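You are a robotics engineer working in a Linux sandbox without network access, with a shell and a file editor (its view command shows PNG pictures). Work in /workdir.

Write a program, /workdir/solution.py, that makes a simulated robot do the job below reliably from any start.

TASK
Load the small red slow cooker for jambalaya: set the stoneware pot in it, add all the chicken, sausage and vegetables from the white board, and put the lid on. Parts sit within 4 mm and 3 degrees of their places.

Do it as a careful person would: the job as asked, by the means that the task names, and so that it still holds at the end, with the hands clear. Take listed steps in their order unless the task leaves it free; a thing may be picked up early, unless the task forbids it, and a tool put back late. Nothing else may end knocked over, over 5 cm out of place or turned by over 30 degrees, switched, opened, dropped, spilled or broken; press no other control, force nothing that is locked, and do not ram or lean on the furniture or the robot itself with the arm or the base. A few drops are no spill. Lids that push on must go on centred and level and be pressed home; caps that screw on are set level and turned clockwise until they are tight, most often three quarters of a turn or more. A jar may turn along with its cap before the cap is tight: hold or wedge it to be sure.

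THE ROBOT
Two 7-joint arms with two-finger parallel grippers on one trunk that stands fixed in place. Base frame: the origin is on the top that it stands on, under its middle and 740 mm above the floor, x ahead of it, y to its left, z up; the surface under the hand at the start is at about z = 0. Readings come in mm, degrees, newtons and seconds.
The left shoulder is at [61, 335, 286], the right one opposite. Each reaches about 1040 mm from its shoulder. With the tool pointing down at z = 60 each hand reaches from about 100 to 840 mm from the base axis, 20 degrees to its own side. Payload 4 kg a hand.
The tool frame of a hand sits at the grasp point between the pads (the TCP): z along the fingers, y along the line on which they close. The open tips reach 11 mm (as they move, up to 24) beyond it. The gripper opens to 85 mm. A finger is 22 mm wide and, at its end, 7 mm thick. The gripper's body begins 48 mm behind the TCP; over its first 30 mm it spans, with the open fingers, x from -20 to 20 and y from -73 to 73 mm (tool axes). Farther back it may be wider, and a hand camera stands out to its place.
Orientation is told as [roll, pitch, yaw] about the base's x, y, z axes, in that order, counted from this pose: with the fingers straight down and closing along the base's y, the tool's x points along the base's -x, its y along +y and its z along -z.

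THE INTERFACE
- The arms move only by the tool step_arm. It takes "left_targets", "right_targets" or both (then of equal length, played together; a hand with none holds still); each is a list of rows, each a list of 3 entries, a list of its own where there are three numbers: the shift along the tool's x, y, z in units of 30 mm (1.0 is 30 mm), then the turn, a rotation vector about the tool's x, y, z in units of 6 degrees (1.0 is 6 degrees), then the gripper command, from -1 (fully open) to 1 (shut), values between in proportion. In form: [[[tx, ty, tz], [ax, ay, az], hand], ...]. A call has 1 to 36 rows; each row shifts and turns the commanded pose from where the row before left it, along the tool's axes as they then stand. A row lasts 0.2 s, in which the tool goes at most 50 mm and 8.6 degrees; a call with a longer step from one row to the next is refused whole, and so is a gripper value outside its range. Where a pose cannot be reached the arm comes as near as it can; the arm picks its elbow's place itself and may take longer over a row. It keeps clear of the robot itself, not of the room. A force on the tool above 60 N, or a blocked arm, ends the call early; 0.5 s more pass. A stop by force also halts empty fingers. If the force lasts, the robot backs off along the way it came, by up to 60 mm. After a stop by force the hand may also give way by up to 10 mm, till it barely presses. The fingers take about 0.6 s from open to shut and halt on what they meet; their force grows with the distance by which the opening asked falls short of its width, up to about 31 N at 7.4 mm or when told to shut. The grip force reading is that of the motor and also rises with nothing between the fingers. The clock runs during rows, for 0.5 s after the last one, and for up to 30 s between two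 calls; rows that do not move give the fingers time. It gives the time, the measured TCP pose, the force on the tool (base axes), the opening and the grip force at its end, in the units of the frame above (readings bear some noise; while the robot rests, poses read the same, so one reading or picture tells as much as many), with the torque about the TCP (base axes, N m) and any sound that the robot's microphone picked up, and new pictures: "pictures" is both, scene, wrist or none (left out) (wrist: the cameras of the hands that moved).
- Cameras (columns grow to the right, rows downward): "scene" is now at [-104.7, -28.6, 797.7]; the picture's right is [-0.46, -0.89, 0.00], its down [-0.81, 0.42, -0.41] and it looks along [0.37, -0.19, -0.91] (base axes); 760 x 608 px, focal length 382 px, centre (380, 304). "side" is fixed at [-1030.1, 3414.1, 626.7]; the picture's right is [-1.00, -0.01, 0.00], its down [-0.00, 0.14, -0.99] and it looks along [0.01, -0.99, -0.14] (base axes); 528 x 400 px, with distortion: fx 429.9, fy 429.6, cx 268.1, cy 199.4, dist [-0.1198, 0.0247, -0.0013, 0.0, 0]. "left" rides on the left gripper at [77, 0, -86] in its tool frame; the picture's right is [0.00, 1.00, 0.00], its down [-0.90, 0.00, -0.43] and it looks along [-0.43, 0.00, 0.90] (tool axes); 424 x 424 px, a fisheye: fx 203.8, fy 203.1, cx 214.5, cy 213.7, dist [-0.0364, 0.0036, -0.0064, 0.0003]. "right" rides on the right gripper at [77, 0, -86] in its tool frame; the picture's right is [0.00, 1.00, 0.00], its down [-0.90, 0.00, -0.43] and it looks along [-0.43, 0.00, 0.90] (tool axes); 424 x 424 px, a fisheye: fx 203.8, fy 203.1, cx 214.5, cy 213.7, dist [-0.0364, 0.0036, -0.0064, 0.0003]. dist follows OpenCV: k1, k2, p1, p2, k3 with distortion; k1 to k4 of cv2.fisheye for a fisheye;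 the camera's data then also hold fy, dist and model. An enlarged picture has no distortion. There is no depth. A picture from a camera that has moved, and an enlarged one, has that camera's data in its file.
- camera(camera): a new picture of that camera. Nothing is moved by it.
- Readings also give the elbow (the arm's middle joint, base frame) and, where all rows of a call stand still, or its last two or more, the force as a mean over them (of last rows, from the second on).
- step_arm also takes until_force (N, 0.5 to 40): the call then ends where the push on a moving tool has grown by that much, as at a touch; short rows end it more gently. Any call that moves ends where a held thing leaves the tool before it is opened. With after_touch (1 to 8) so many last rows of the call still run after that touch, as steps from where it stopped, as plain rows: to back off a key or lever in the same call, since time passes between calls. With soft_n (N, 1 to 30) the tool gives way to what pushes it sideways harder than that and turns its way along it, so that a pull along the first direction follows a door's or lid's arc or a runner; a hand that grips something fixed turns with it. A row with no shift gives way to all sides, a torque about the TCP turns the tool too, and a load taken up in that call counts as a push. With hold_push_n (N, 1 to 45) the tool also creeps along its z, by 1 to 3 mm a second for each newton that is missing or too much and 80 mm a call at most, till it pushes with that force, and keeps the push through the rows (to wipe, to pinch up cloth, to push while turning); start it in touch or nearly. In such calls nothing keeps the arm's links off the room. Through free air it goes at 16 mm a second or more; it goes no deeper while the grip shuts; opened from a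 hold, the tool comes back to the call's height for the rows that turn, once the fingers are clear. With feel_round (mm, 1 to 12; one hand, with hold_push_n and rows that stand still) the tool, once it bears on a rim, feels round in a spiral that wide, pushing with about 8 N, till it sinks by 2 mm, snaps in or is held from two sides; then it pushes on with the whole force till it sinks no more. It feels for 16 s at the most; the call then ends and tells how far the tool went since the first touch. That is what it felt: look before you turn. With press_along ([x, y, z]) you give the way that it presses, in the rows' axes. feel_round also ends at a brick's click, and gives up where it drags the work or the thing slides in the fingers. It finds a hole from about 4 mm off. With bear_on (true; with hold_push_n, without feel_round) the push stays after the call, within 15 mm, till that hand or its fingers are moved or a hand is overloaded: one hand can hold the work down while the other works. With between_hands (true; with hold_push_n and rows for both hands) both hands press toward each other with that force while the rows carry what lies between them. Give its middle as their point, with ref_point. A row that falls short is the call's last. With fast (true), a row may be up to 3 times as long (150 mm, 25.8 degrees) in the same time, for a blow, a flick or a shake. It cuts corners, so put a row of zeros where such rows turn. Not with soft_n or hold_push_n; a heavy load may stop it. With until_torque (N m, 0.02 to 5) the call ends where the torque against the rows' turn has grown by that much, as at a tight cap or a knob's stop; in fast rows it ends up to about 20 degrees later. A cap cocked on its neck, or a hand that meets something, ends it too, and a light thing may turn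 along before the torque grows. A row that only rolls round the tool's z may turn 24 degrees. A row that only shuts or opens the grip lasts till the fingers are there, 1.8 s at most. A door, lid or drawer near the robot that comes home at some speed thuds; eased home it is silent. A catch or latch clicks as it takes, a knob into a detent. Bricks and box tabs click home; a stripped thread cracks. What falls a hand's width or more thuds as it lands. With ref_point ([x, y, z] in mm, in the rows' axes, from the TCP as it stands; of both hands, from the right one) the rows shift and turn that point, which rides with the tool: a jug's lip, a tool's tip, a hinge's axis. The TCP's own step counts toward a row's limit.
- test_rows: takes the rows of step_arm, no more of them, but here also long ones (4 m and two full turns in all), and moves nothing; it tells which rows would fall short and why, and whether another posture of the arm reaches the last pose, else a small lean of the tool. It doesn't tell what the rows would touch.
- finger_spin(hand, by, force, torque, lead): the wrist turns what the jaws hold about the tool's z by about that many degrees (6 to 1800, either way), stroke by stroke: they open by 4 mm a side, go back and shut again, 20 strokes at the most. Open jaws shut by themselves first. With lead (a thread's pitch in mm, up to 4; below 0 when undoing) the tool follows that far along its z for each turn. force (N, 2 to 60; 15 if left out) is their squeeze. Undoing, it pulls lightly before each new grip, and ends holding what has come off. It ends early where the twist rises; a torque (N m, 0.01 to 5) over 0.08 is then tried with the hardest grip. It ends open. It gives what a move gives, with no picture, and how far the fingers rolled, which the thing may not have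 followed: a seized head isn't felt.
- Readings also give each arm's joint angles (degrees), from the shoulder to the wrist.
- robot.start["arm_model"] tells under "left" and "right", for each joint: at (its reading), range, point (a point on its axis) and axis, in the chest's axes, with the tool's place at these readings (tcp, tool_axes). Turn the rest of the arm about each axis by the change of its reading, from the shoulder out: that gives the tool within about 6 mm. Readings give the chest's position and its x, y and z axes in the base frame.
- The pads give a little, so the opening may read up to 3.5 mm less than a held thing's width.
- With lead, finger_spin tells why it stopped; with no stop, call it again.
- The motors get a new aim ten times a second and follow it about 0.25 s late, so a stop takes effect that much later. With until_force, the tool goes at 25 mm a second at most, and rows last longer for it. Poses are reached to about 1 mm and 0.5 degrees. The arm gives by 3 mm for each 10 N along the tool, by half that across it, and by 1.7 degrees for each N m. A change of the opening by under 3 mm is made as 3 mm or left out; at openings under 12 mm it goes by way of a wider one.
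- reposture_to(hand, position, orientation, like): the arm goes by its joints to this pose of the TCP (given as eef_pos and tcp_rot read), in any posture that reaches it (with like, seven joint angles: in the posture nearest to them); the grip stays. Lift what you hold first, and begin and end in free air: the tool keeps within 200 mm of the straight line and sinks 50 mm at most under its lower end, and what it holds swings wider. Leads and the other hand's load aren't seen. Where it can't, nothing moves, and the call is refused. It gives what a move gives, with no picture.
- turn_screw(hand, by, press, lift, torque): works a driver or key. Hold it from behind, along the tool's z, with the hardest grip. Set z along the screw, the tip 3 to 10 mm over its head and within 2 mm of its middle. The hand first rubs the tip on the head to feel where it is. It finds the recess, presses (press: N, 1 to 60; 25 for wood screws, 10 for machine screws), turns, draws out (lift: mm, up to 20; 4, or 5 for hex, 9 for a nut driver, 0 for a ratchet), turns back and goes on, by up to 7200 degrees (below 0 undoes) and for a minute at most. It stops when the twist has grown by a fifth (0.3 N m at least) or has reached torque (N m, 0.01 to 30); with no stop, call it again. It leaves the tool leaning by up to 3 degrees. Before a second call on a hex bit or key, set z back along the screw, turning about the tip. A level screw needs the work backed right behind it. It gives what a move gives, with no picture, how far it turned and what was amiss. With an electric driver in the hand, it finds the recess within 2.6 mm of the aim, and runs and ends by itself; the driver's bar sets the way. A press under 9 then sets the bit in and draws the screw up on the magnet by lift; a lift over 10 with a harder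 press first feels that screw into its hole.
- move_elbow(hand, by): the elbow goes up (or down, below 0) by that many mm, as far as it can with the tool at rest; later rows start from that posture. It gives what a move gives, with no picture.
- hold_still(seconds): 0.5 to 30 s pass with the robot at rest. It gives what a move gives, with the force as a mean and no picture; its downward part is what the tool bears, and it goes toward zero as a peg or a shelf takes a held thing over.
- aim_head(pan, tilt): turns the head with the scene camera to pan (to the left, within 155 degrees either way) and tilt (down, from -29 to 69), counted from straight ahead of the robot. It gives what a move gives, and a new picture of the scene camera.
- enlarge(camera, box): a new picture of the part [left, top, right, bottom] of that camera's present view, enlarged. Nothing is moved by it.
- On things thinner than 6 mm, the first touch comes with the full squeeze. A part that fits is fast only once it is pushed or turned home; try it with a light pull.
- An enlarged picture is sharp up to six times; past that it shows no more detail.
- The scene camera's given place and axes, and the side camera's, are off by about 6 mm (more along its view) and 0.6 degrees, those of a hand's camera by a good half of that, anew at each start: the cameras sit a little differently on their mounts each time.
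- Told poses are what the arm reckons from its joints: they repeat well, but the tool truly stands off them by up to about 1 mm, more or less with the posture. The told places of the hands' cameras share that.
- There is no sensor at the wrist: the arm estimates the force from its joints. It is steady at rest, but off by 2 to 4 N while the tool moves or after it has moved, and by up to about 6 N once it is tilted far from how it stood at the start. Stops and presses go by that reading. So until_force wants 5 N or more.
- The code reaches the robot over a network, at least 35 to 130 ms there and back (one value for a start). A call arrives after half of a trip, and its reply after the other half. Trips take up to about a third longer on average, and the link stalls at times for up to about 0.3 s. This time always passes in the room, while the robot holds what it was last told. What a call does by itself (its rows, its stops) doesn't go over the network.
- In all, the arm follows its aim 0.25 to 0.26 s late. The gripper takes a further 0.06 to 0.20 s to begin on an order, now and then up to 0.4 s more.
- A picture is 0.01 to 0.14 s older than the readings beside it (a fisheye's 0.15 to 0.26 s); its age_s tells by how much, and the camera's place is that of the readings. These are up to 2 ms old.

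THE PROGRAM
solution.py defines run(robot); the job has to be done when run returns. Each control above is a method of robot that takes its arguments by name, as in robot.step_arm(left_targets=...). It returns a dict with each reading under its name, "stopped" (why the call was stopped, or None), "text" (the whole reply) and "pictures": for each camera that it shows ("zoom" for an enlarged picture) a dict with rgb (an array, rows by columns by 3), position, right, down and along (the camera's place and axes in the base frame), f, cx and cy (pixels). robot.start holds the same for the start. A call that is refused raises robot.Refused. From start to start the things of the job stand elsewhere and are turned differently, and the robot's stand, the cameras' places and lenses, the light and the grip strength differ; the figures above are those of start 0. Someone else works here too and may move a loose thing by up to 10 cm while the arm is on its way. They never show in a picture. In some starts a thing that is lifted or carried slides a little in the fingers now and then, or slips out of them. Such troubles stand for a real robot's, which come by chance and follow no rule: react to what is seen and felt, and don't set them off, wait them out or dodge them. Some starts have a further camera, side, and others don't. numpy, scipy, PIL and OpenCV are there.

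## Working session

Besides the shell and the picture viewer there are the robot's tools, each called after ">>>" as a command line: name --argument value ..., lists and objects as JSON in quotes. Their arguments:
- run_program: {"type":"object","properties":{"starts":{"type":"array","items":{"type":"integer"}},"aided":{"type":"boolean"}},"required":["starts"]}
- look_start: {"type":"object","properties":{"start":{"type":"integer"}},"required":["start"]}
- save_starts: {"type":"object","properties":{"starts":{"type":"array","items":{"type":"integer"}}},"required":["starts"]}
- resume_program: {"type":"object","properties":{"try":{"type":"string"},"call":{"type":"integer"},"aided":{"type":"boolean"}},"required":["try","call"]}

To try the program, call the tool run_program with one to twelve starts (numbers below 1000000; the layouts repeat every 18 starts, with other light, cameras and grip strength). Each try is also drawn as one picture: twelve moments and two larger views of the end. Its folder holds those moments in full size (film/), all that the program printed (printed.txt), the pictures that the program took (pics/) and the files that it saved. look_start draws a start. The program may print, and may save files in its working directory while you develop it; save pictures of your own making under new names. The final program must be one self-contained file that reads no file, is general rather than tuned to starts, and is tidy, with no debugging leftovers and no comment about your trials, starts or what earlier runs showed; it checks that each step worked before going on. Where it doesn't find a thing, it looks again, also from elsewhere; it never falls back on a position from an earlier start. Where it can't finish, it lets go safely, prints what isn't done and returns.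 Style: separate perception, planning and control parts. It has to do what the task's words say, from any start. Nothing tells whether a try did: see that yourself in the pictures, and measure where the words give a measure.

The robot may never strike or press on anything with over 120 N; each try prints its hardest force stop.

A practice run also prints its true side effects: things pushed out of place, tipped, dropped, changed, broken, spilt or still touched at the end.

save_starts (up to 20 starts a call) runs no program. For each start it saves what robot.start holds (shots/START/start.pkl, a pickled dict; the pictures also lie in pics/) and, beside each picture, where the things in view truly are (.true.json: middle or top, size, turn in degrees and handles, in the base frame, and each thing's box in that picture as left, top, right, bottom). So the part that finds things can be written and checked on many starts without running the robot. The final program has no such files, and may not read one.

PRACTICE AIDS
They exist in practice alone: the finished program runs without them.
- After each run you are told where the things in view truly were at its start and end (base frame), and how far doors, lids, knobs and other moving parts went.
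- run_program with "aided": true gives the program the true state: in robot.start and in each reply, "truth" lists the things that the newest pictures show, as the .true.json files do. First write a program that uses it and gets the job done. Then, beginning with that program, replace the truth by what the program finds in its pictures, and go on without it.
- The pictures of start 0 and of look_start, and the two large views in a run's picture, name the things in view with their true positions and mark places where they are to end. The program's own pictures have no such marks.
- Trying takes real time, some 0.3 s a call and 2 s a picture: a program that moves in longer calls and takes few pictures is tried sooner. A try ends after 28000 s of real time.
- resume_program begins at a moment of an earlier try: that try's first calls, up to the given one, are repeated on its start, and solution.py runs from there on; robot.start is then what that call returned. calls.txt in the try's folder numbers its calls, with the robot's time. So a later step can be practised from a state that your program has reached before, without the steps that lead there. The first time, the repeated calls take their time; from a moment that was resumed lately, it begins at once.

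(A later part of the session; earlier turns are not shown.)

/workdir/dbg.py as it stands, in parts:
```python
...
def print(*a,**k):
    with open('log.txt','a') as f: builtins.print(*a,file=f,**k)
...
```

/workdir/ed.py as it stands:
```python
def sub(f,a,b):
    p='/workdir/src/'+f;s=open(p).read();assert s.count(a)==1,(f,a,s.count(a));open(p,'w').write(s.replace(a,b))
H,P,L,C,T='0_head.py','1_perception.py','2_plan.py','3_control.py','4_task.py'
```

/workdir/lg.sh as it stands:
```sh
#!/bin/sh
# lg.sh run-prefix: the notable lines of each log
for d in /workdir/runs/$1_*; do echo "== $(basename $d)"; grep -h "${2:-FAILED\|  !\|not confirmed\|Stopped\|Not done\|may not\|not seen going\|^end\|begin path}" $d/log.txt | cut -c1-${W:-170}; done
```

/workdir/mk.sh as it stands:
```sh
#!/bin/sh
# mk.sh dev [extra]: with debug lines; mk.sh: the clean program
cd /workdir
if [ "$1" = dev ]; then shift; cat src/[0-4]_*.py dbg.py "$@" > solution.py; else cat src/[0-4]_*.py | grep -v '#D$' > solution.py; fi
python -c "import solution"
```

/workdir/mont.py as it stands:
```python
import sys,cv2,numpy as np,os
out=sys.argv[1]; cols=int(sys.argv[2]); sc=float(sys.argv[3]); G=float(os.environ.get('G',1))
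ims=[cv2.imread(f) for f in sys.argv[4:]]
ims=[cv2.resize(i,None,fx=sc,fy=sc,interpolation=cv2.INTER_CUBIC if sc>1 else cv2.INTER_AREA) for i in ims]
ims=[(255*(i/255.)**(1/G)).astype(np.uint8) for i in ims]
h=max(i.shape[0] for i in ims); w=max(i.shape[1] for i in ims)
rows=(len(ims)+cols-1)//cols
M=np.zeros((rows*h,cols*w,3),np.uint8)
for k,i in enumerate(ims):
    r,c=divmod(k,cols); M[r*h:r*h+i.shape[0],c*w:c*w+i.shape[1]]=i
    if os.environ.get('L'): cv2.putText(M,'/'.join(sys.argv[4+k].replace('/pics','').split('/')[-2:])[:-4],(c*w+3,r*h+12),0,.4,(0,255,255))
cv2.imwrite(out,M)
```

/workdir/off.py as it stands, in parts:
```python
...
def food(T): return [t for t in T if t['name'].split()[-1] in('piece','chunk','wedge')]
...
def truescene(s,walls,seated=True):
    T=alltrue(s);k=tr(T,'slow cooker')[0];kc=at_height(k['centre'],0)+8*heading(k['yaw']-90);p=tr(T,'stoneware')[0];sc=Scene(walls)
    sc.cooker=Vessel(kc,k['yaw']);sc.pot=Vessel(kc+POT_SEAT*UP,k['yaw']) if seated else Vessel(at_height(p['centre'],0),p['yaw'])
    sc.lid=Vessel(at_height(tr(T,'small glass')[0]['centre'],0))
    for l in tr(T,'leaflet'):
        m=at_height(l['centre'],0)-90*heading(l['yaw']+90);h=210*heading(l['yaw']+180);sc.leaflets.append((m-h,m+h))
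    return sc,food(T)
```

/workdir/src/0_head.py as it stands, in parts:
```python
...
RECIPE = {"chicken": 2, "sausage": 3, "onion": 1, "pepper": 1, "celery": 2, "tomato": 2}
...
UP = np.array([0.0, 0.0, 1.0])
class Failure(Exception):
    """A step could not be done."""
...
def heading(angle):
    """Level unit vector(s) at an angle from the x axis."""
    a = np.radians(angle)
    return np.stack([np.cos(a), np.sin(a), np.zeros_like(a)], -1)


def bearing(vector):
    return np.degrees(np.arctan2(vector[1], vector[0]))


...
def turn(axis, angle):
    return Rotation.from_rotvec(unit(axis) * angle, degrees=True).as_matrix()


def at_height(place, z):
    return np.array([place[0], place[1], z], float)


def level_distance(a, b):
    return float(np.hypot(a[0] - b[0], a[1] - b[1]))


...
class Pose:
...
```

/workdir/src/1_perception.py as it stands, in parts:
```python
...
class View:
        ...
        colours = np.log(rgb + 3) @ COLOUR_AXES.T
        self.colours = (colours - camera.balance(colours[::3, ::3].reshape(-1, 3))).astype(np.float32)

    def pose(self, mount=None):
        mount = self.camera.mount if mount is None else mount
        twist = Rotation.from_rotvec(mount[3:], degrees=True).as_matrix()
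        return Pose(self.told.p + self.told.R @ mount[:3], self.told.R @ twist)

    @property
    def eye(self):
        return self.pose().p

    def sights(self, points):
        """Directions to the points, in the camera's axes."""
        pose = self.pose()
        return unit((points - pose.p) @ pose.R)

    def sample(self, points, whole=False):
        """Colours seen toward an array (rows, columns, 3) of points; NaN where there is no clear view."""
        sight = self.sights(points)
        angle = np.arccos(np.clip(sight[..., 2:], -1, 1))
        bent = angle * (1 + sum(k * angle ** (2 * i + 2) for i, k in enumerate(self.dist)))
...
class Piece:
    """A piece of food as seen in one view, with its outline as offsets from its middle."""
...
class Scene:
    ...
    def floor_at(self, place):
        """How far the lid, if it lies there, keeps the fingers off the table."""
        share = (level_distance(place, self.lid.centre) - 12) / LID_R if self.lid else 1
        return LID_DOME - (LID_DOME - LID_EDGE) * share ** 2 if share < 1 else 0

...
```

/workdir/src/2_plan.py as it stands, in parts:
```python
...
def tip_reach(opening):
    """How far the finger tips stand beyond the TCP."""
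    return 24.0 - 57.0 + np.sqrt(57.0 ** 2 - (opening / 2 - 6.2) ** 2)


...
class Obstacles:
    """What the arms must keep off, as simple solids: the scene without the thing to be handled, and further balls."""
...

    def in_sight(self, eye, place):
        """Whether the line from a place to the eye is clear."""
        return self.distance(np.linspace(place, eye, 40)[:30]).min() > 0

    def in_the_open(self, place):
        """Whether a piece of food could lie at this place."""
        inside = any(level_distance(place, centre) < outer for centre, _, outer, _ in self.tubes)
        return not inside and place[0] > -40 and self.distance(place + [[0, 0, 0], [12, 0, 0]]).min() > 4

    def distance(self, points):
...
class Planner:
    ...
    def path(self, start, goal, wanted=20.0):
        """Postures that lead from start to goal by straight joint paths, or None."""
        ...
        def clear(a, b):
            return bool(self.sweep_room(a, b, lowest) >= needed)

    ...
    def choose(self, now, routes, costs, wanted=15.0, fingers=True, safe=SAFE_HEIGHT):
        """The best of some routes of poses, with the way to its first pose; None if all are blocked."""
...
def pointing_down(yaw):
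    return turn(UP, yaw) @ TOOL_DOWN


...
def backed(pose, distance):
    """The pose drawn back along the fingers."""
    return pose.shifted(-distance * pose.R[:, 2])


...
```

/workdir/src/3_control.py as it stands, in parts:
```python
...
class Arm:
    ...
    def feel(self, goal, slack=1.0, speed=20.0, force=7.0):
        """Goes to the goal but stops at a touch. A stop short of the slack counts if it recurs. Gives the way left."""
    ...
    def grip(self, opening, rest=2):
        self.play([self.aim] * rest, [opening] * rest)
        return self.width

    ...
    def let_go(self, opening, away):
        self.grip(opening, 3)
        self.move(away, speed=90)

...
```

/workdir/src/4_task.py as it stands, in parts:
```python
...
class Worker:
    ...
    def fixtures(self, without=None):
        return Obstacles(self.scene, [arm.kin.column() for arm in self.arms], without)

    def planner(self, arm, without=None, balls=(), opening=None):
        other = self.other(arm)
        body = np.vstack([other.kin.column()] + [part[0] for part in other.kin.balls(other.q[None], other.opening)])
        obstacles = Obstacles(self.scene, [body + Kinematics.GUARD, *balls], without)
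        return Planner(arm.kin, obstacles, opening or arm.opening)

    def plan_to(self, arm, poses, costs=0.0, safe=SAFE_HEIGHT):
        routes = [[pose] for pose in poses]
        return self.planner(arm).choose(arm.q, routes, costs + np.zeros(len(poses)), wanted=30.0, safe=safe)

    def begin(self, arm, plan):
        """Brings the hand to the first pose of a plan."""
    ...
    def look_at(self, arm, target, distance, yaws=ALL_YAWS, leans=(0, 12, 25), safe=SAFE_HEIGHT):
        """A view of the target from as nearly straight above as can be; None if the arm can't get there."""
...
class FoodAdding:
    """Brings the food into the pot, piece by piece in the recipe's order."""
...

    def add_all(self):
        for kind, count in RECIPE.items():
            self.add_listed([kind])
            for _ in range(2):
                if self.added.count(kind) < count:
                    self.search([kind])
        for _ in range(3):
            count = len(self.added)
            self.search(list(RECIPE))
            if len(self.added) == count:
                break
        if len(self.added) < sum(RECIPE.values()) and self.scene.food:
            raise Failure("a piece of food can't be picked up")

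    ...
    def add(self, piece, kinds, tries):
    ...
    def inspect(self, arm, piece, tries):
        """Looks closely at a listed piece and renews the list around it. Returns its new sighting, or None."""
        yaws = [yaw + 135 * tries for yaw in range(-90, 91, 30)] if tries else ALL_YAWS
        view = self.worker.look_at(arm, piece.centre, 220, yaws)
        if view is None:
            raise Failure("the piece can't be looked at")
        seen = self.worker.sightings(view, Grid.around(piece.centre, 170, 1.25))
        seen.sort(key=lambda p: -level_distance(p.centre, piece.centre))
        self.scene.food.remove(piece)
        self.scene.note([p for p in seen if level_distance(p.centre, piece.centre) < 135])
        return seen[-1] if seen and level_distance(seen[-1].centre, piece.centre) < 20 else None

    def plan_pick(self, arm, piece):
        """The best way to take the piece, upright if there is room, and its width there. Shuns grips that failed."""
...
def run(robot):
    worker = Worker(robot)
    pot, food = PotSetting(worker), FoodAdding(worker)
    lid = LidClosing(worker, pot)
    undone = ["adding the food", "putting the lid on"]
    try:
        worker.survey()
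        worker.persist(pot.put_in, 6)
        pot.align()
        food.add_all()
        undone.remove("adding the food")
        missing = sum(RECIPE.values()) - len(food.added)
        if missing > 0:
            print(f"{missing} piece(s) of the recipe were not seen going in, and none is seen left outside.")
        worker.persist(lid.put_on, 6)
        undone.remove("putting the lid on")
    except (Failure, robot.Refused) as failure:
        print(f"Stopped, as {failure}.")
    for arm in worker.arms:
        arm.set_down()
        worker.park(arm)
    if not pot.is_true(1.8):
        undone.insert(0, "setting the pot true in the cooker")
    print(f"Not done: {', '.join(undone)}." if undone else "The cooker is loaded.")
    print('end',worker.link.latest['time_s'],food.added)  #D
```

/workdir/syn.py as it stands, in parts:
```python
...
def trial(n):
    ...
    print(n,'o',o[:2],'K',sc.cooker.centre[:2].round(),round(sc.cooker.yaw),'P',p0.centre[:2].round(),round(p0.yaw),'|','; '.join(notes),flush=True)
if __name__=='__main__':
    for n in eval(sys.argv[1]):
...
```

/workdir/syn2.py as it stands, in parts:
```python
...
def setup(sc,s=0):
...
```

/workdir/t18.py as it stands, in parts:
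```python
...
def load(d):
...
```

```bash
cd /workdir && W=130 ./lg.sh 055 "FAILED\|  !\|Stopped\|Not done\|^end\|lid on\|loaded\|  pot \[\|pot plan"
```

```text
== 055_start144
  pot [ 285.8 -475.1    0. ] 96.2 TRUE black stoneware pot err [-0.2  0.9] z [0.0, 96.0] yaw -84.0 tilt 0 yawerr 0.2
pot plan 12.8 aside 70
  pot [ 297.7 -192.7   36. ] 52.2 TRUE black stoneware pot err [-1.3  1.3] z [36.0, 132.0] yaw -128.0 tilt 0 yawerr 0.2
  pot [ 296.  -189.1   36. ] 89.7 TRUE black stoneware pot err [-1.   0.9] z [36.0, 132.0] yaw -90.0 tilt 0 yawerr -0.3
  pot [ 296.2 -189.2   36. ] 89.8 TRUE black stoneware pot err [-0.8  0.8] z [36.0, 132.0] yaw -90.0 tilt 0 yawerr -0.2
lid on [-0.3  0.5  0.5] 1.0 91.1
The cooker is loaded.
end 197.9 []
== 055_start145
  pot [ 319.7 -481.2    0. ] 42.3 TRUE black stoneware pot err [-0.3 -0.2] z [0.0, 96.0] yaw -138.0 tilt 0 yawerr 0.3
pot plan 5.5 aside 30
  pot [ 348.2 -140.8   36. ] 113.0 TRUE black stoneware pot err [-0.8  0.2] z [36.0, 132.0] yaw -67.0 tilt 0 yawerr -0.0
  pot [ 349.  -140.1   36. ] 89.6 TRUE black stoneware pot err [ 0.  -0.1] z [36.0, 132.0] yaw -90.0 tilt 0 yawerr -0.4
  pot [ 349.4 -140.3   36. ] 89.6 TRUE black stoneware pot err [ 0.4 -0.3] z [36.0, 132.0] yaw -90.0 tilt 0 yawerr -0.4
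lid on [-0.3  0.3  0.5] 1.0 91.1
The cooker is loaded.
end 195.0 []
== 055_start155
  pot [ 319.4 -591.9    0. ] 9.0 TRUE black stoneware pot err [-0.6  0.1] z [0.0, 96.0] yaw 9.0 tilt 0 yawerr -0.0
pot plan 12.5 aside 62
  pot [ 291.6 -284.7   36. ] 156.6 TRUE black stoneware pot err [-0.4 -0.7] z [36.0, 132.0] yaw -24.0 tilt 0 yawerr 0.6
  pot [ 291.9 -283.6   36. ] 117.3 TRUE black stoneware pot err [-1.1  0.4] z [36.0, 132.0] yaw -63.0 tilt 0 yawerr 0.3
  pot [ 291.  -284.5   36. ] 92.2 TRUE black stoneware pot err [-0.   0.5] z [36.0, 132.0] yaw -88.0 tilt 0 yawerr 0.2
  pot [ 291.  -284.7   36. ] 92.1 TRUE black stoneware pot err [-0.   0.3] z [36.0, 132.0] yaw -88.0 tilt 0 yawerr 0.1
lid on [-0.  -0.5  0.5] 0.98 90.9
The cooker is loaded.
end 242.6 []
```

```bash
cd /workdir && ./mk.sh && cat > syn7.py <<'E'
import syn
from syn import *
O={0:(256,98),1:(306,148),2:(306,-102),3:(256,48),4:(306,-2),5:(306,-2),6:(256,48),7:(306,98),8:(306,-2),9:(306,98),10:(306,-2),11:(256,-2),12:(306,148),13:(306,-2),14:(306,48),15:(306,98),16:(306,198),17:(306,-302)}
def moved(n):
    s=n%18;r=np.random.default_rng(n);o=np.array([*O[s],0.]);sc,F=truescene(s,(o[0]+435,o[1]-745),seated=False)
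    ys=[(a[1]+b[1])/2-o[1] for a,b in sc.leaflets]
    for c,have in((o+[336,187,0],any(y>0 for y in ys)),(o+[325,-495,0],any(y<0 for y in ys))):
        if not have: m=c-90*heading(0);h=210*heading(90);sc.leaflets.append((m-h,m+h))
    what=['pot','pot','lid','cooker'][n//18%4];t=getattr(sc,what);c0=t.centre.copy();rad={'pot':112,'lid':98,'cooker':120}[what]
    ob=Obstacles(sc,[np.array([(61,y,z,50.) for y in(-335,335) for z in(20,60,100)])],without=t)
    for _ in range(200):
        t.centre=c0+r.uniform(50,100)*heading(r.uniform(0,360))
        ring=t.centre+rad*heading(np.arange(0,360,10.))+10*UP
        if ob.distance(np.vstack([ring,ring+80*UP*(what!='lid')])).min()>18 and np.hypot(*np.maximum(np.abs(t.centre-o)[:2]-[110,110],0))>rad: break
    else: t.centre=c0
    if t.yaw is not None: t.yaw+=r.uniform(-25,25)
    print(what,(t.centre-c0)[:2].round(),'lid',sc.lid.centre[:2].round(),end=' ')
    return o,sc
syn.layout=moved
if __name__=='__main__':
  for n in eval(sys.argv[1]):
    try: trial(n)
    except Exception as e: print(n,'EXC',repr(e),flush=True)
E
export OMP_NUM_THREADS=1 OPENBLAS_NUM_THREADS=1 POT=1; time (python syn7.py "range(0,144)" > syn0.txt & python syn7.py "range(144,288)" > syn1.txt; wait); cat syn0.txt syn1.txt | wc -l; cat syn0.txt syn1.txt | grep -v '| $' | cut -c1-200
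```

```text
288
pot [-58.  30.] lid [567.   5.] 1 o [306. 148.] K [ 348. -140.] -90 P [ 262. -451.] -122 | (askew 20)
cooker [  9. -68.] lid [539. -57.] 61 o [306.  98.] K [ 357. -258.] -81 P [ 264. -494.] 106 | (askew 20)
pot [-25.  70.] lid [567.   5.] 73 o [306. 148.] K [ 348. -140.] -90 P [ 295. -411.] -150 | (askew 20)
pot [-72.  -1.] lid [587. -60.] 81 o [306.  98.] K [ 348. -190.] -90 P [ 199. -485.] -91 | (askew 20)
pot [20. 75.] lid [567.   5.] 91 o [306. 148.] K [ 348. -140.] -90 P [ 340. -406.] -123 | (askew 20)
pot [-69. -30.] lid [587. -60.] 99 o [306.  98.] K [ 348. -190.] -90 P [ 202. -514.] -88 | (askew 20)
pot [-9. 79.] lid [567.   5.] 145 o [306. 148.] K [ 348. -140.] -90 P [ 311. -402.] -119 | (askew 20)
pot [-87. -28.] lid [587. -60.] 171 o [306.  98.] K [ 348. -190.] -90 P [ 184. -512.] -94 | (askew 20)
cooker [ 45. -57.] lid [539. -57.] 205 o [306.  98.] K [ 393. -247.] -70 P [ 264. -494.] 106 | (askew 20)
real	7m27.252s
user	13m59.765s
sys	0m41.687s
```

```bash
cd /workdir && cat > syn8.py <<'E'
from syn2 import *
import syn7
for s in eval(sys.argv[1]):
    o=np.array([*syn7.O[s],0.]);sc,F=truescene(s,(o[0]+435,o[1]-745));W=setup(sc,s);FA=FoodAdding(W);q0=dict(W.link.robot.q)
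    eyes=[]
    for shift in(0,-110,60,-50):
        xs,y,E=[170+.4*shift,420+.4*shift],330.+shift,[]
        while True:
            E+=[np.array([x,y,470]) for x in xs];last=sc.walls[1]+180
            if y<last+60: break
            y=max(y-230,last)
        eyes.append(E)
    fx=W.fixtures(without=sc.lid);print('layout',s,sc.cooker.centre,'az 30..210')
    for r in(128,136,146,160):
        line=f'  {r} '
        for az in range(30,211,15):
            c=sc.cooker.centre+r*heading(az)+15*UP;c[2]+=sc.floor_at(c)
            f=Piece('x',c,(heading(az+20+np.arange(4)*90)*18)[:,:2],None);sc.food=[f]
            def sees(e):
                beyond=c+(c-e)*15/(e[2]-c[2])
                return fx.in_sight(e,c) and np.degrees(np.arctan2(level_distance(e,c),455))<36 and level_distance(beyond,sc.cooker.centre)>COOKER_R+10
            v='O' if not fx.in_the_open(c) else ''.join('v' if any(map(sees,E)) else '-' for E in eyes[1:3])
            best=None
            for a in W.arms:
                try: p=FA.plan_pick(a,f)[0];best=max(best or -99,p.score)
                except Failure: pass
            line+=f'{v:>3}{"  X" if best is None else f"{best:3.0f}"}|'
        print(line,flush=True)
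E
export OMP_NUM_THREADS=1 OPENBLAS_NUM_THREADS=1; time (python syn8.py "[0]" > syn0.txt & python syn8.py "[4]" > syn1.txt; wait); cat syn0.txt syn1.txt
```

```text
layout 0 [ 298. -190.    0.] az 30..210
  128  vv  X| vv-12| vv-12| vv-13| v--14| vv-21| vv-21| vv-19|  O  X|  O-20|  O  X|  O  X|  O  X|
  136  vv-11| vv -3| vv -3| vv -4| vv -5| vv-10| vv-13| vv-10| vv-11| vv-11| vv-24| vv  X| vv  X|
  146  vv -2| vv  2| vv  6| vv  6| vv -1| vv -1| vv -6| vv -1| vv -6| vv-11| vv-13| vv-17| vv  X|
  160  vv  8| vv  8| vv  4| vv  6| vv  6| vv  6| vv  2| vv  1| vv -2| vv  0| vv -1| vv-12| vv  X|
layout 4 [ 348. -290.    0.] az 30..210
  128  vv  X| vv-12| -v-12| vv-13| -v-14| vv-20| vv-21| vv-19|  O-20|  O  X|  O  X|  O  X|  O  X|
  136  vv-17| vv -3| vv -3| vv -3| vv -5| vv -6| vv -7| vv-10| vv-11| vv-11| vv  X| vv  X| vv  X|
  146  vv -2| vv  7| vv  4| vv  6| vv -1| vv  0| vv -0| vv  0| vv -1| vv -5| vv  X| vv  X| vv-10|
  160  vv  9| vv  8| vv -2| vv  6| vv  6| vv  6| vv  6| vv  2| vv  0| vv -4| vv-11| vv-14| vv  1|
real	6m15.796s
user	11m16.946s
sys	0m56.339s
```

```bash
cd /workdir && cat > exp.py <<'E'

# experiment: pieces let fall at the cooker's foot
_drop=FoodAdding.drop
def _forced(self,arm):
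    done=self.__dict__.setdefault('forced',set());n=len(self.added);az={0:90,2:120,5:65,6:140,7:100,9:80}.get(n)
    if az is None or n in done: return _drop(self,arm)
    done.add(n);c=self.scene.cooker.centre+143*heading(az)
    poses=[Pose(at_height(c,175),pointing_down(az+f)) for f in(0,180)]
    self.worker.begin(arm,self.worker.plan_to(arm,poses));arm.grip(50,3)
    print('FORCED',n,az);raise Failure('forced')
FoodAdding.drop=_forced
_chk=check
def check(job,what,v):
    _chk(job,what,v)
    if what=='piece': d=v.centre-job.scene.cooker.centre;print('  AT',v.kind,round(np.hypot(*d[:2])),round(bearing(d))) if np.hypot(*d[:2])<175 else 0
E
./mk.sh dev exp.py
```

```text
(no output)
```

>>> run_program --starts '[162,166]' --aided true

```text
start 162: the program ran to its end; ended at 1689 s after 1091 calls; force stops 0; side effects: none; picture: runs/056_start162/film.png
truly, at the start (base frame, mm): small red slow cooker middle [306.0, -190.0, 59.0], turned -90.0 degrees; black stoneware pot middle [286.0, -476.0, 48.0], turned -84.0 degrees; chicken piece middle [333.0, 53.0, 20.0], turned -175.0 degrees; chicken piece middle [307.0, 1.0, 20.0], turned -146.0 degrees; tomato chunk middle [336.0, 107.0, 18.0], turned 9.0 degrees; tomato chunk middle [240.0, 5.0, 18.0], turned 173.0 degrees; celery piece middle [84.0, 42.0, 9.0], turned 159.0 degrees; celery piece middle [49.0, 135.0, 9.0], turned 154.0 degrees; bell pepper piece middle [221.0, 131.0, 17.0], turned 9.0 degrees; onion wedge middle [420.0, 147.0, 10.0], turned 121.0 degrees; sausage piece middle [151.0, 111.0, 17.0], turned 82.0 degrees; sausage piece middle [390.0, 207.0, 12.0], turned -101.0 degrees; sausage piece middle [244.0, 178.0, 20.0], turned -101.0 degrees; small glass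 lid middle [504.0, -46.0, 26.0], turned -95.0 degrees; jambalaya leaflet middle [561.0, -405.0, 133.0], turned -86.0 degrees; shrimp platter leaflet middle [592.0, 285.0, 133.0], turned -90.0 degrees
truly, at the end (base frame, mm): small red slow cooker middle [306.0, -190.0, 59.0], turned -90.0 degrees; black stoneware pot middle [298.0, -189.0, 84.0], turned -90.0 degrees; chicken piece middle [288.0, -209.0, 54.0], turned 108.0 degrees; chicken piece middle [344.0, -189.0, 57.0], turned -1.0 degrees; tomato chunk middle [340.0, -216.0, 59.0], turned -15.0 degrees; tomato chunk middle [283.0, -155.0, 75.0], turned -79.0 degrees; celery piece middle [267.0, -130.0, 58.0], turned 134.0 degrees; celery piece middle [347.0, -156.0, 51.0], turned 62.0 degrees; bell pepper piece middle [298.0, -221.0, 75.0], turned -84.0 degrees; onion wedge middle [294.0, -178.0, 57.0], turned 26.0 degrees; sausage piece middle [326.0, -241.0, 54.0], turned -165.0 degrees; sausage piece middle [299.0, -144.0, 54.0], turned -146.0 degrees; sausage piece middle [260.0, -167.0, 54.0], turned 139.0 degrees; small glass lid middle [299.0, -188.0, 150.0], turned -95.0 degrees; cooked shrimp middle [219.0, 475.0, 16.0], turned -20.0 degrees; jambalaya leaflet middle [561.0, -405.0, 133.0], turned -86.0 degrees
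truly, parts that move: small cooker dial turns from 0 (shut) to 180 (open) degrees: 0 at the start, 0 to 0 on the way, 0 at the end

start 166: the program ran to its end; ended at 1733 s after 1050 calls; force stops 0; side effects: none; picture: runs/056_start166/film.png
truly, at the start (base frame, mm): small red slow cooker middle [356.0, -290.0, 59.0], turned -90.0 degrees; black stoneware pot middle [368.0, -611.0, 48.0], turned 26.0 degrees; chicken piece middle [505.0, 79.0, 12.0], turned -125.0 degrees; chicken piece middle [75.0, 91.0, 12.0], turned 89.0 degrees; tomato chunk middle [130.0, 200.0, 10.0], turned 83.0 degrees; tomato chunk middle [105.0, -101.0, 10.0], turned -60.0 degrees; celery piece middle [318.0, 143.0, 9.0], turned 97.0 degrees; celery piece middle [172.0, -258.0, 9.0], turned -1.0 degrees; bell pepper piece middle [178.0, -68.0, 9.0], turned -2.0 degrees; onion wedge middle [372.0, -27.0, 18.0], turned 30.0 degrees; sausage piece middle [294.0, -50.0, 20.0], turned 90.0 degrees; sausage piece middle [412.0, 115.0, 16.0], turned 128.0 degrees; sausage piece middle [294.0, 0.0, 20.0], turned 64.0 degrees; small glass lid middle [548.0, -149.0, 26.0], turned -100.0 degrees; small cooker dial middle [227.0, -290.0, 49.0], turned to 0.0 degrees (shut 0.0, open 180.0); white cutting board middle [306.0, -2.0, 4.0], turned -90.0 degrees
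truly, at the end (base frame, mm): small red slow cooker middle [356.0, -290.0, 59.0], turned -90.0 degrees; black stoneware pot middle [349.0, -289.0, 84.0], turned 90.0 degrees; chicken piece middle [398.0, -288.0, 57.0], turned 0.0 degrees; chicken piece middle [338.0, -268.0, 54.0], turned 27.0 degrees; tomato chunk middle [345.0, -354.0, 56.0], turned -5.0 degrees; tomato chunk middle [342.0, -163.0, 14.0], turned 169.0 degrees; celery piece middle [348.0, -222.0, 58.0], turned 151.0 degrees; celery piece middle [310.0, -287.0, 72.0], turned -84.0 degrees; sausage piece middle [333.0, -312.0, 54.0], turned 4.0 degrees; sausage piece middle [367.0, -318.0, 54.0], turned 62.0 degrees; sausage piece middle [370.0, -250.0, 54.0], turned 30.0 degrees; small glass lid middle [348.0, -288.0, 150.0], turned -100.0 degrees; blue shrimp platter middle [368.0, 580.0, 12.0], turned -90.0 degrees; cooked shrimp middle [269.0, 375.0, 16.0], turned -20.0 degrees; cooked shrimp middle [360.0, 375.0, 16.0], turned -30.0 degrees; small cooker dial middle [227.0, -290.0, 49.0], turned to 0.0 degrees (shut 0.0, open 180.0)
truly, parts that move: small cooker dial turns from 0 (shut) to 180 (open) degrees: 0 at the start, 0 to 0 on the way, 0 at the end
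```

```bash
cd /workdir && for d in runs/056_*; do echo "== $d"; grep "FAILED\|Stopped\|Not done\|^end\|loaded\|FORCED\|  AT\|not seen going\|not confirmed\|passed its\|blocked\|^rim" $d/log.txt | grep -v "piece forced\|rim \[\]" | cut -c1-130 | tr '\n' ';' ; echo; done
```

```text
== runs/056_start162
FORCED 0 90;FORCED 2 120;  not confirmed None;FAILED piece the piece has slipped from the fingers;FAILED piece the piece is not gripped;  not confirmed None;  AT sausage 134 120;FORCED 5 65;  not confirmed None;  AT onion 165 69;FORCED 6 140;  not confirmed None;  AT pepper 144 141;FORCED 7 100;  not confirmed None;FORCED 9 80;  not confirmed None;The cooker is loaded.;end 1689.0 ['chicken', 'chicken', 'sausage', 'sausage', 'sausage', 'onion', 'pepper', 'celery', 'celery', 'tomato', 'tomato'];
== runs/056_start166
FORCED 0 90;  not confirmed None;FORCED 2 120;  not confirmed None;  AT sausage 141 121;FORCED 5 65;  not confirmed None;FORCED 6 140;  not confirmed None;  AT pepper 144 140;FORCED 7 100;  not confirmed None;  AT celery 159 100;FAILED piece the piece has slipped from the fingers;FORCED 9 80;  not confirmed None;  not confirmed None;  not confirmed None;  not confirmed None;1 piece(s) of the recipe were not seen going in, and none is seen left outside.;The cooker is loaded.;end 1732.9 ['chicken', 'chicken', 'sausage', 'sausage', 'sausage', 'onion', 'pepper', 'celery', 'celery', 'tomato'];
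```

```bash
cd /workdir && python - <<'E'
import glob,json,os,numpy as np
fs=[]
for f in sorted(glob.glob('runs/056_start166/pics/*_right.json'),key=lambda f:int(os.path.basename(f).split('_')[0])):
    p=np.array(json.load(open(f))['position'])
    if int(os.path.basename(f).split('_')[0])>900 and np.hypot(p[0]-342,p[1]+160)<25 and p[2]<260: fs.append(f[:-5]+'.png');print(f,p)
os.system('G=1.4 python mont.py pv.png 2 1 '+' '.join(fs[-2:]))
E
grep "^piece tomato" runs/056_start166/log.txt
```

```text
runs/056_start166/pics/1012_right.json [ 341.7 -156.7  235.5]
runs/056_start166/pics/1055_right.json [ 338.8 -160.   235.4]
runs/056_start166/pics/1094_right.json [ 333.3 -161.9  235.3]
piece tomato [ 103.8 -100.1   15. ] right tries 0 t 1277.6
piece tomato [ 104.5 -100.1   15. ] right tries 1 t 1338.1
piece tomato [ 106.9 -101.9   15. ] right tries 2 t 1401.2
piece tomato [133.8 201.1  15. ] right tries 0 t 1406.2
piece tomato [ 342.2 -157.2   15. ] right tries 0 t 1548.5
piece tomato [ 339. -160.   15.] right tries 1 t 1621.5
```

View /workdir/pv.png

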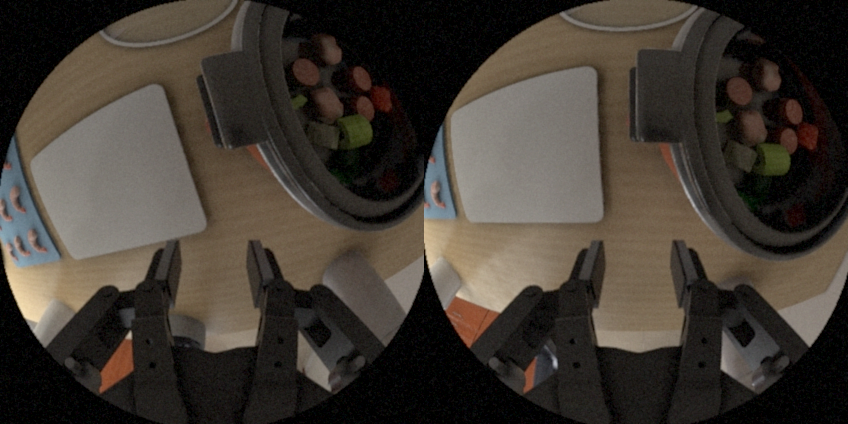

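```bash
cd /workdir && python - <<'E'
from ed import *
sub(L,'''    def in_sight(self, eye, place):
        """Whether the line from a place to the eye is clear."""
        return self.distance(np.linspace(place, eye, 40)[:30]).min() > 0
''','''    def in_sight(self, eye, place, margin=0.0):
        """Whether the line from a place to the eye is clear."""
        return self.distance(np.linspace(place, eye, 40)[:30]).min() > margin
''')
sub(T,'''        view = self.worker.look_at(arm, piece.centre, 220, yaws)
        if view is None:
''','''        uncovered = self.worker.fixtures(without=self.scene.lid).in_sight(piece.centre + 220 * UP, piece.centre, 9)
        view = self.worker.look_at(arm, piece.centre, 220, yaws, leans=(0, 12, 25) if uncovered else (25, 35))
        if view is None:
''')
sub(T,'''        missing = sum(RECIPE.values()) - len(food.added)
        if missing > 0:
            print(f"{missing} piece(s) of the recipe were not seen going in, and none is seen left outside.")
''','')
sub(T,'''    print(f"Not done: {', '.join(undone)}." if undone else "The cooker is loaded.")
''','''    if undone:
        print(f"Not done: {', '.join(undone)}.")
    elif food.missing:
        print(f"The lid is on, but {food.missing} piece(s) were neither seen going in nor found outside the pot.")
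    else:
        print("The cooker is loaded.")
''')
sub(T,'''        if len(self.added) < sum(RECIPE.values()) and self.scene.food:
''','''        if self.missing and self.scene.food:
''')
sub(T,'''    def add_all(self):
''','''    @property
    def missing(self):
        return max(sum(RECIPE.values()) - len(self.added), 0)

    def add_all(self):
''')
E
cat > exp.py <<'E'

# experiment: pieces set under the cooker's handle
_drop=FoodAdding.drop
def _forced(self,arm):
    done=self.__dict__.setdefault('forced',set());n=len(self.added);at={0:(130,90),2:(128,84),5:(130,96),7:(133,88),9:(128,92)}.get(n)
    if at is None or n in done: return _drop(self,arm)
    done.add(n);r,az=at;c=self.scene.cooker.centre+r*heading(az);routes=[]
    for f in(0,180):
        for pitch in(35,45):
            R=turn(heading(az+90),pitch)@pointing_down(az+f);g=backed(Pose(c+11*R[:,2]*[1,1,0]+17*UP,R),tip_reach(20));routes.append([backed(g,85),g])
    plan=self.worker.planner(arm,opening=45).choose(arm.q,routes,np.zeros(4));self.worker.begin(arm,plan)
    arm.feel(plan.route[1],force=5);arm.let_go(45,plan.route[0])
    print('FORCED',n,at);raise Failure('forced')
FoodAdding.drop=_forced
_chk=check
def check(job,what,v):
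    _chk(job,what,v)
    if what=='piece': d=v.centre-job.scene.cooker.centre;print('  AT',v.kind,round(np.hypot(*d[:2])),round(bearing(d)),'slant',round(v.slant)) if np.hypot(*d[:2])<175 else 0
E
./mk.sh dev exp.py
```

```text
(no output)
```

>>> run_program --starts '[166]' --aided true

```text
start 166: the program ran to its end; ended at 2100 s after 1255 calls; force stops 0; side effects: none; picture: runs/057_start166/film.png
truly, at the start (base frame, mm): small red slow cooker middle [356.0, -290.0, 59.0], turned -90.0 degrees; black stoneware pot middle [368.0, -611.0, 48.0], turned 26.0 degrees; chicken piece middle [505.0, 79.0, 12.0], turned -125.0 degrees; chicken piece middle [75.0, 91.0, 12.0], turned 89.0 degrees; tomato chunk middle [130.0, 200.0, 10.0], turned 83.0 degrees; tomato chunk middle [105.0, -101.0, 10.0], turned -60.0 degrees; celery piece middle [318.0, 143.0, 9.0], turned 97.0 degrees; celery piece middle [172.0, -258.0, 9.0], turned -1.0 degrees; bell pepper piece middle [178.0, -68.0, 9.0], turned -2.0 degrees; onion wedge middle [372.0, -27.0, 18.0], turned 30.0 degrees; sausage piece middle [294.0, -50.0, 20.0], turned 90.0 degrees; sausage piece middle [412.0, 115.0, 16.0], turned 128.0 degrees; sausage piece middle [294.0, 0.0, 20.0], turned 64.0 degrees; small glass lid middle [548.0, -149.0, 26.0], turned -100.0 degrees; small cooker dial middle [227.0, -290.0, 49.0], turned to 0.0 degrees (shut 0.0, open 180.0); white cutting board middle [306.0, -2.0, 4.0], turned -90.0 degrees
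truly, at the end (base frame, mm): small red slow cooker middle [356.0, -290.0, 59.0], turned -90.0 degrees; black stoneware pot middle [349.0, -290.0, 84.0], turned 90.0 degrees; chicken piece middle [351.0, -333.0, 54.0], turned -88.0 degrees; chicken piece middle [338.0, -269.0, 54.0], turned 26.0 degrees; tomato chunk middle [357.0, -291.0, 52.0], turned 26.0 degrees; tomato chunk middle [306.0, -284.0, 58.0], turned -132.0 degrees; celery piece middle [352.0, -224.0, 58.0], turned 136.0 degrees; celery piece middle [316.0, -332.0, 61.0], turned -16.0 degrees; bell pepper piece middle [310.0, -312.0, 51.0], turned 28.0 degrees; onion wedge middle [371.0, -236.0, 51.0], turned 45.0 degrees; sausage piece middle [380.0, -270.0, 54.0], turned 152.0 degrees; sausage piece middle [386.0, -311.0, 54.0], turned 31.0 degrees; small glass lid middle [348.0, -289.0, 150.0], turned -100.0 degrees; small cooker dial middle [227.0, -290.0, 49.0], turned to 0.0 degrees (shut 0.0, open 180.0); blue shrimp platter middle [368.0, 580.0, 12.0], turned -90.0 degrees
truly, parts that move: small cooker dial turns from 0 (shut) to 180 (open) degrees: 0 at the start, 0 to 0 on the way, 0 at the end
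```

```bash
cd /workdir && for d in runs/057_*; do echo "== $d"; grep "FAILED\|Stopped\|Not done\|^end\|loaded\|FORCED\|  AT\|neither\|not confirmed\|passed its\|blocked\|^rim" $d/log.txt | grep -v "piece forced\|rim \[\]" | cut -c1-130 | tr '\n' ';' ; echo; grep -B1 "  AT" $d/log.txt | grep TRUE | cut -c1-120; done
```

```text
== runs/057_start166
FORCED 0 (130, 90);  not confirmed None;  AT chicken 131 91 slant 26;FAILED piece the piece is not gripped;  not confirmed None;FORCED 2 (128, 84);  not confirmed None;  AT sausage 134 85 slant 25;FORCED 5 (130, 96);  not confirmed None;  not confirmed None;  not confirmed None;FAILED piece there is no free way for the arm;FORCED 7 (133, 88);  not confirmed None;FAILED piece there is no free way to the piece;  AT celery 140 89 slant 25;FORCED 9 (128, 92);  not confirmed None;  AT tomato 149 93 slant 1;  AT onion 129 99 slant 25;The cooker is loaded.;end 2099.6 ['chicken', 'chicken', 'sausage', 'sausage', 'sausage', 'pepper', 'celery', 'celery', 'tomato', 'tomato', 'onion'];
  piece [ 346.2 -157.8   15. ] None TRUE chicken piece err [-1.8  3.2] z [-2.0, 38.0] yaw -90.0 tilt 39
  piece [ 358.5 -156.    15. ] None TRUE sausage piece err [-4.5  6. ] z [-3.0, 39.0] yaw 139.0 tilt 36
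  piece [ 351.5 -149.5   15. ] None TRUE celery piece err [-3.5  4.5] z [0.0, 44.0] yaw 99.0 tilt 49
  piece [ 340.6 -140.7   15. ] None TRUE tomato chunk err [-1.4  1.3] z [-1.0, 30.0] yaw 137.0 tilt 77
  piece [ 328.1 -161.5   15. ] None TRUE onion wedge err [-7.9  9.5] z [0.0, 21.0] yaw 161.0 tilt 0
```

```bash
cd /workdir && cat mk.sh && ./mk.sh && wc solution.py && awk 'length>120' solution.py | head; grep -n '#D\|dbg\|print(' solution.py; python -m pyflakes solution.py 2>&1 | head
```

```text
#!/bin/sh
# mk.sh dev [extra]: with debug lines; mk.sh: the clean program
cd /workdir
if [ "$1" = dev ]; then shift; cat src/[0-4]_*.py dbg.py "$@" > solution.py; else cat src/[0-4]_*.py | grep -v '#D$' > solution.py; fi
python -c "import solution"
 1906 10897 90479 solution.py
1895:        print(f"Stopped, as {failure}.")
1902:        print(f"Not done: {', '.join(undone)}.")
1904:        print(f"The lid is on, but {food.missing} piece(s) were neither seen going in nor found outside the pot.")
1906:        print("The cooker is loaded.")
python3.13: No module named pyflakes
```

```bash
cd /workdir && ls runs | tail -12 && diff <(cat src_bak_049/*.py) <(cat src/*.py) | wc -l
```

```text
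052_start232
052_start233
053_start127
053_start142
054_start138
054_start160
055_start144
055_start145
055_start155
056_start162
056_start166
057_start166
148
```

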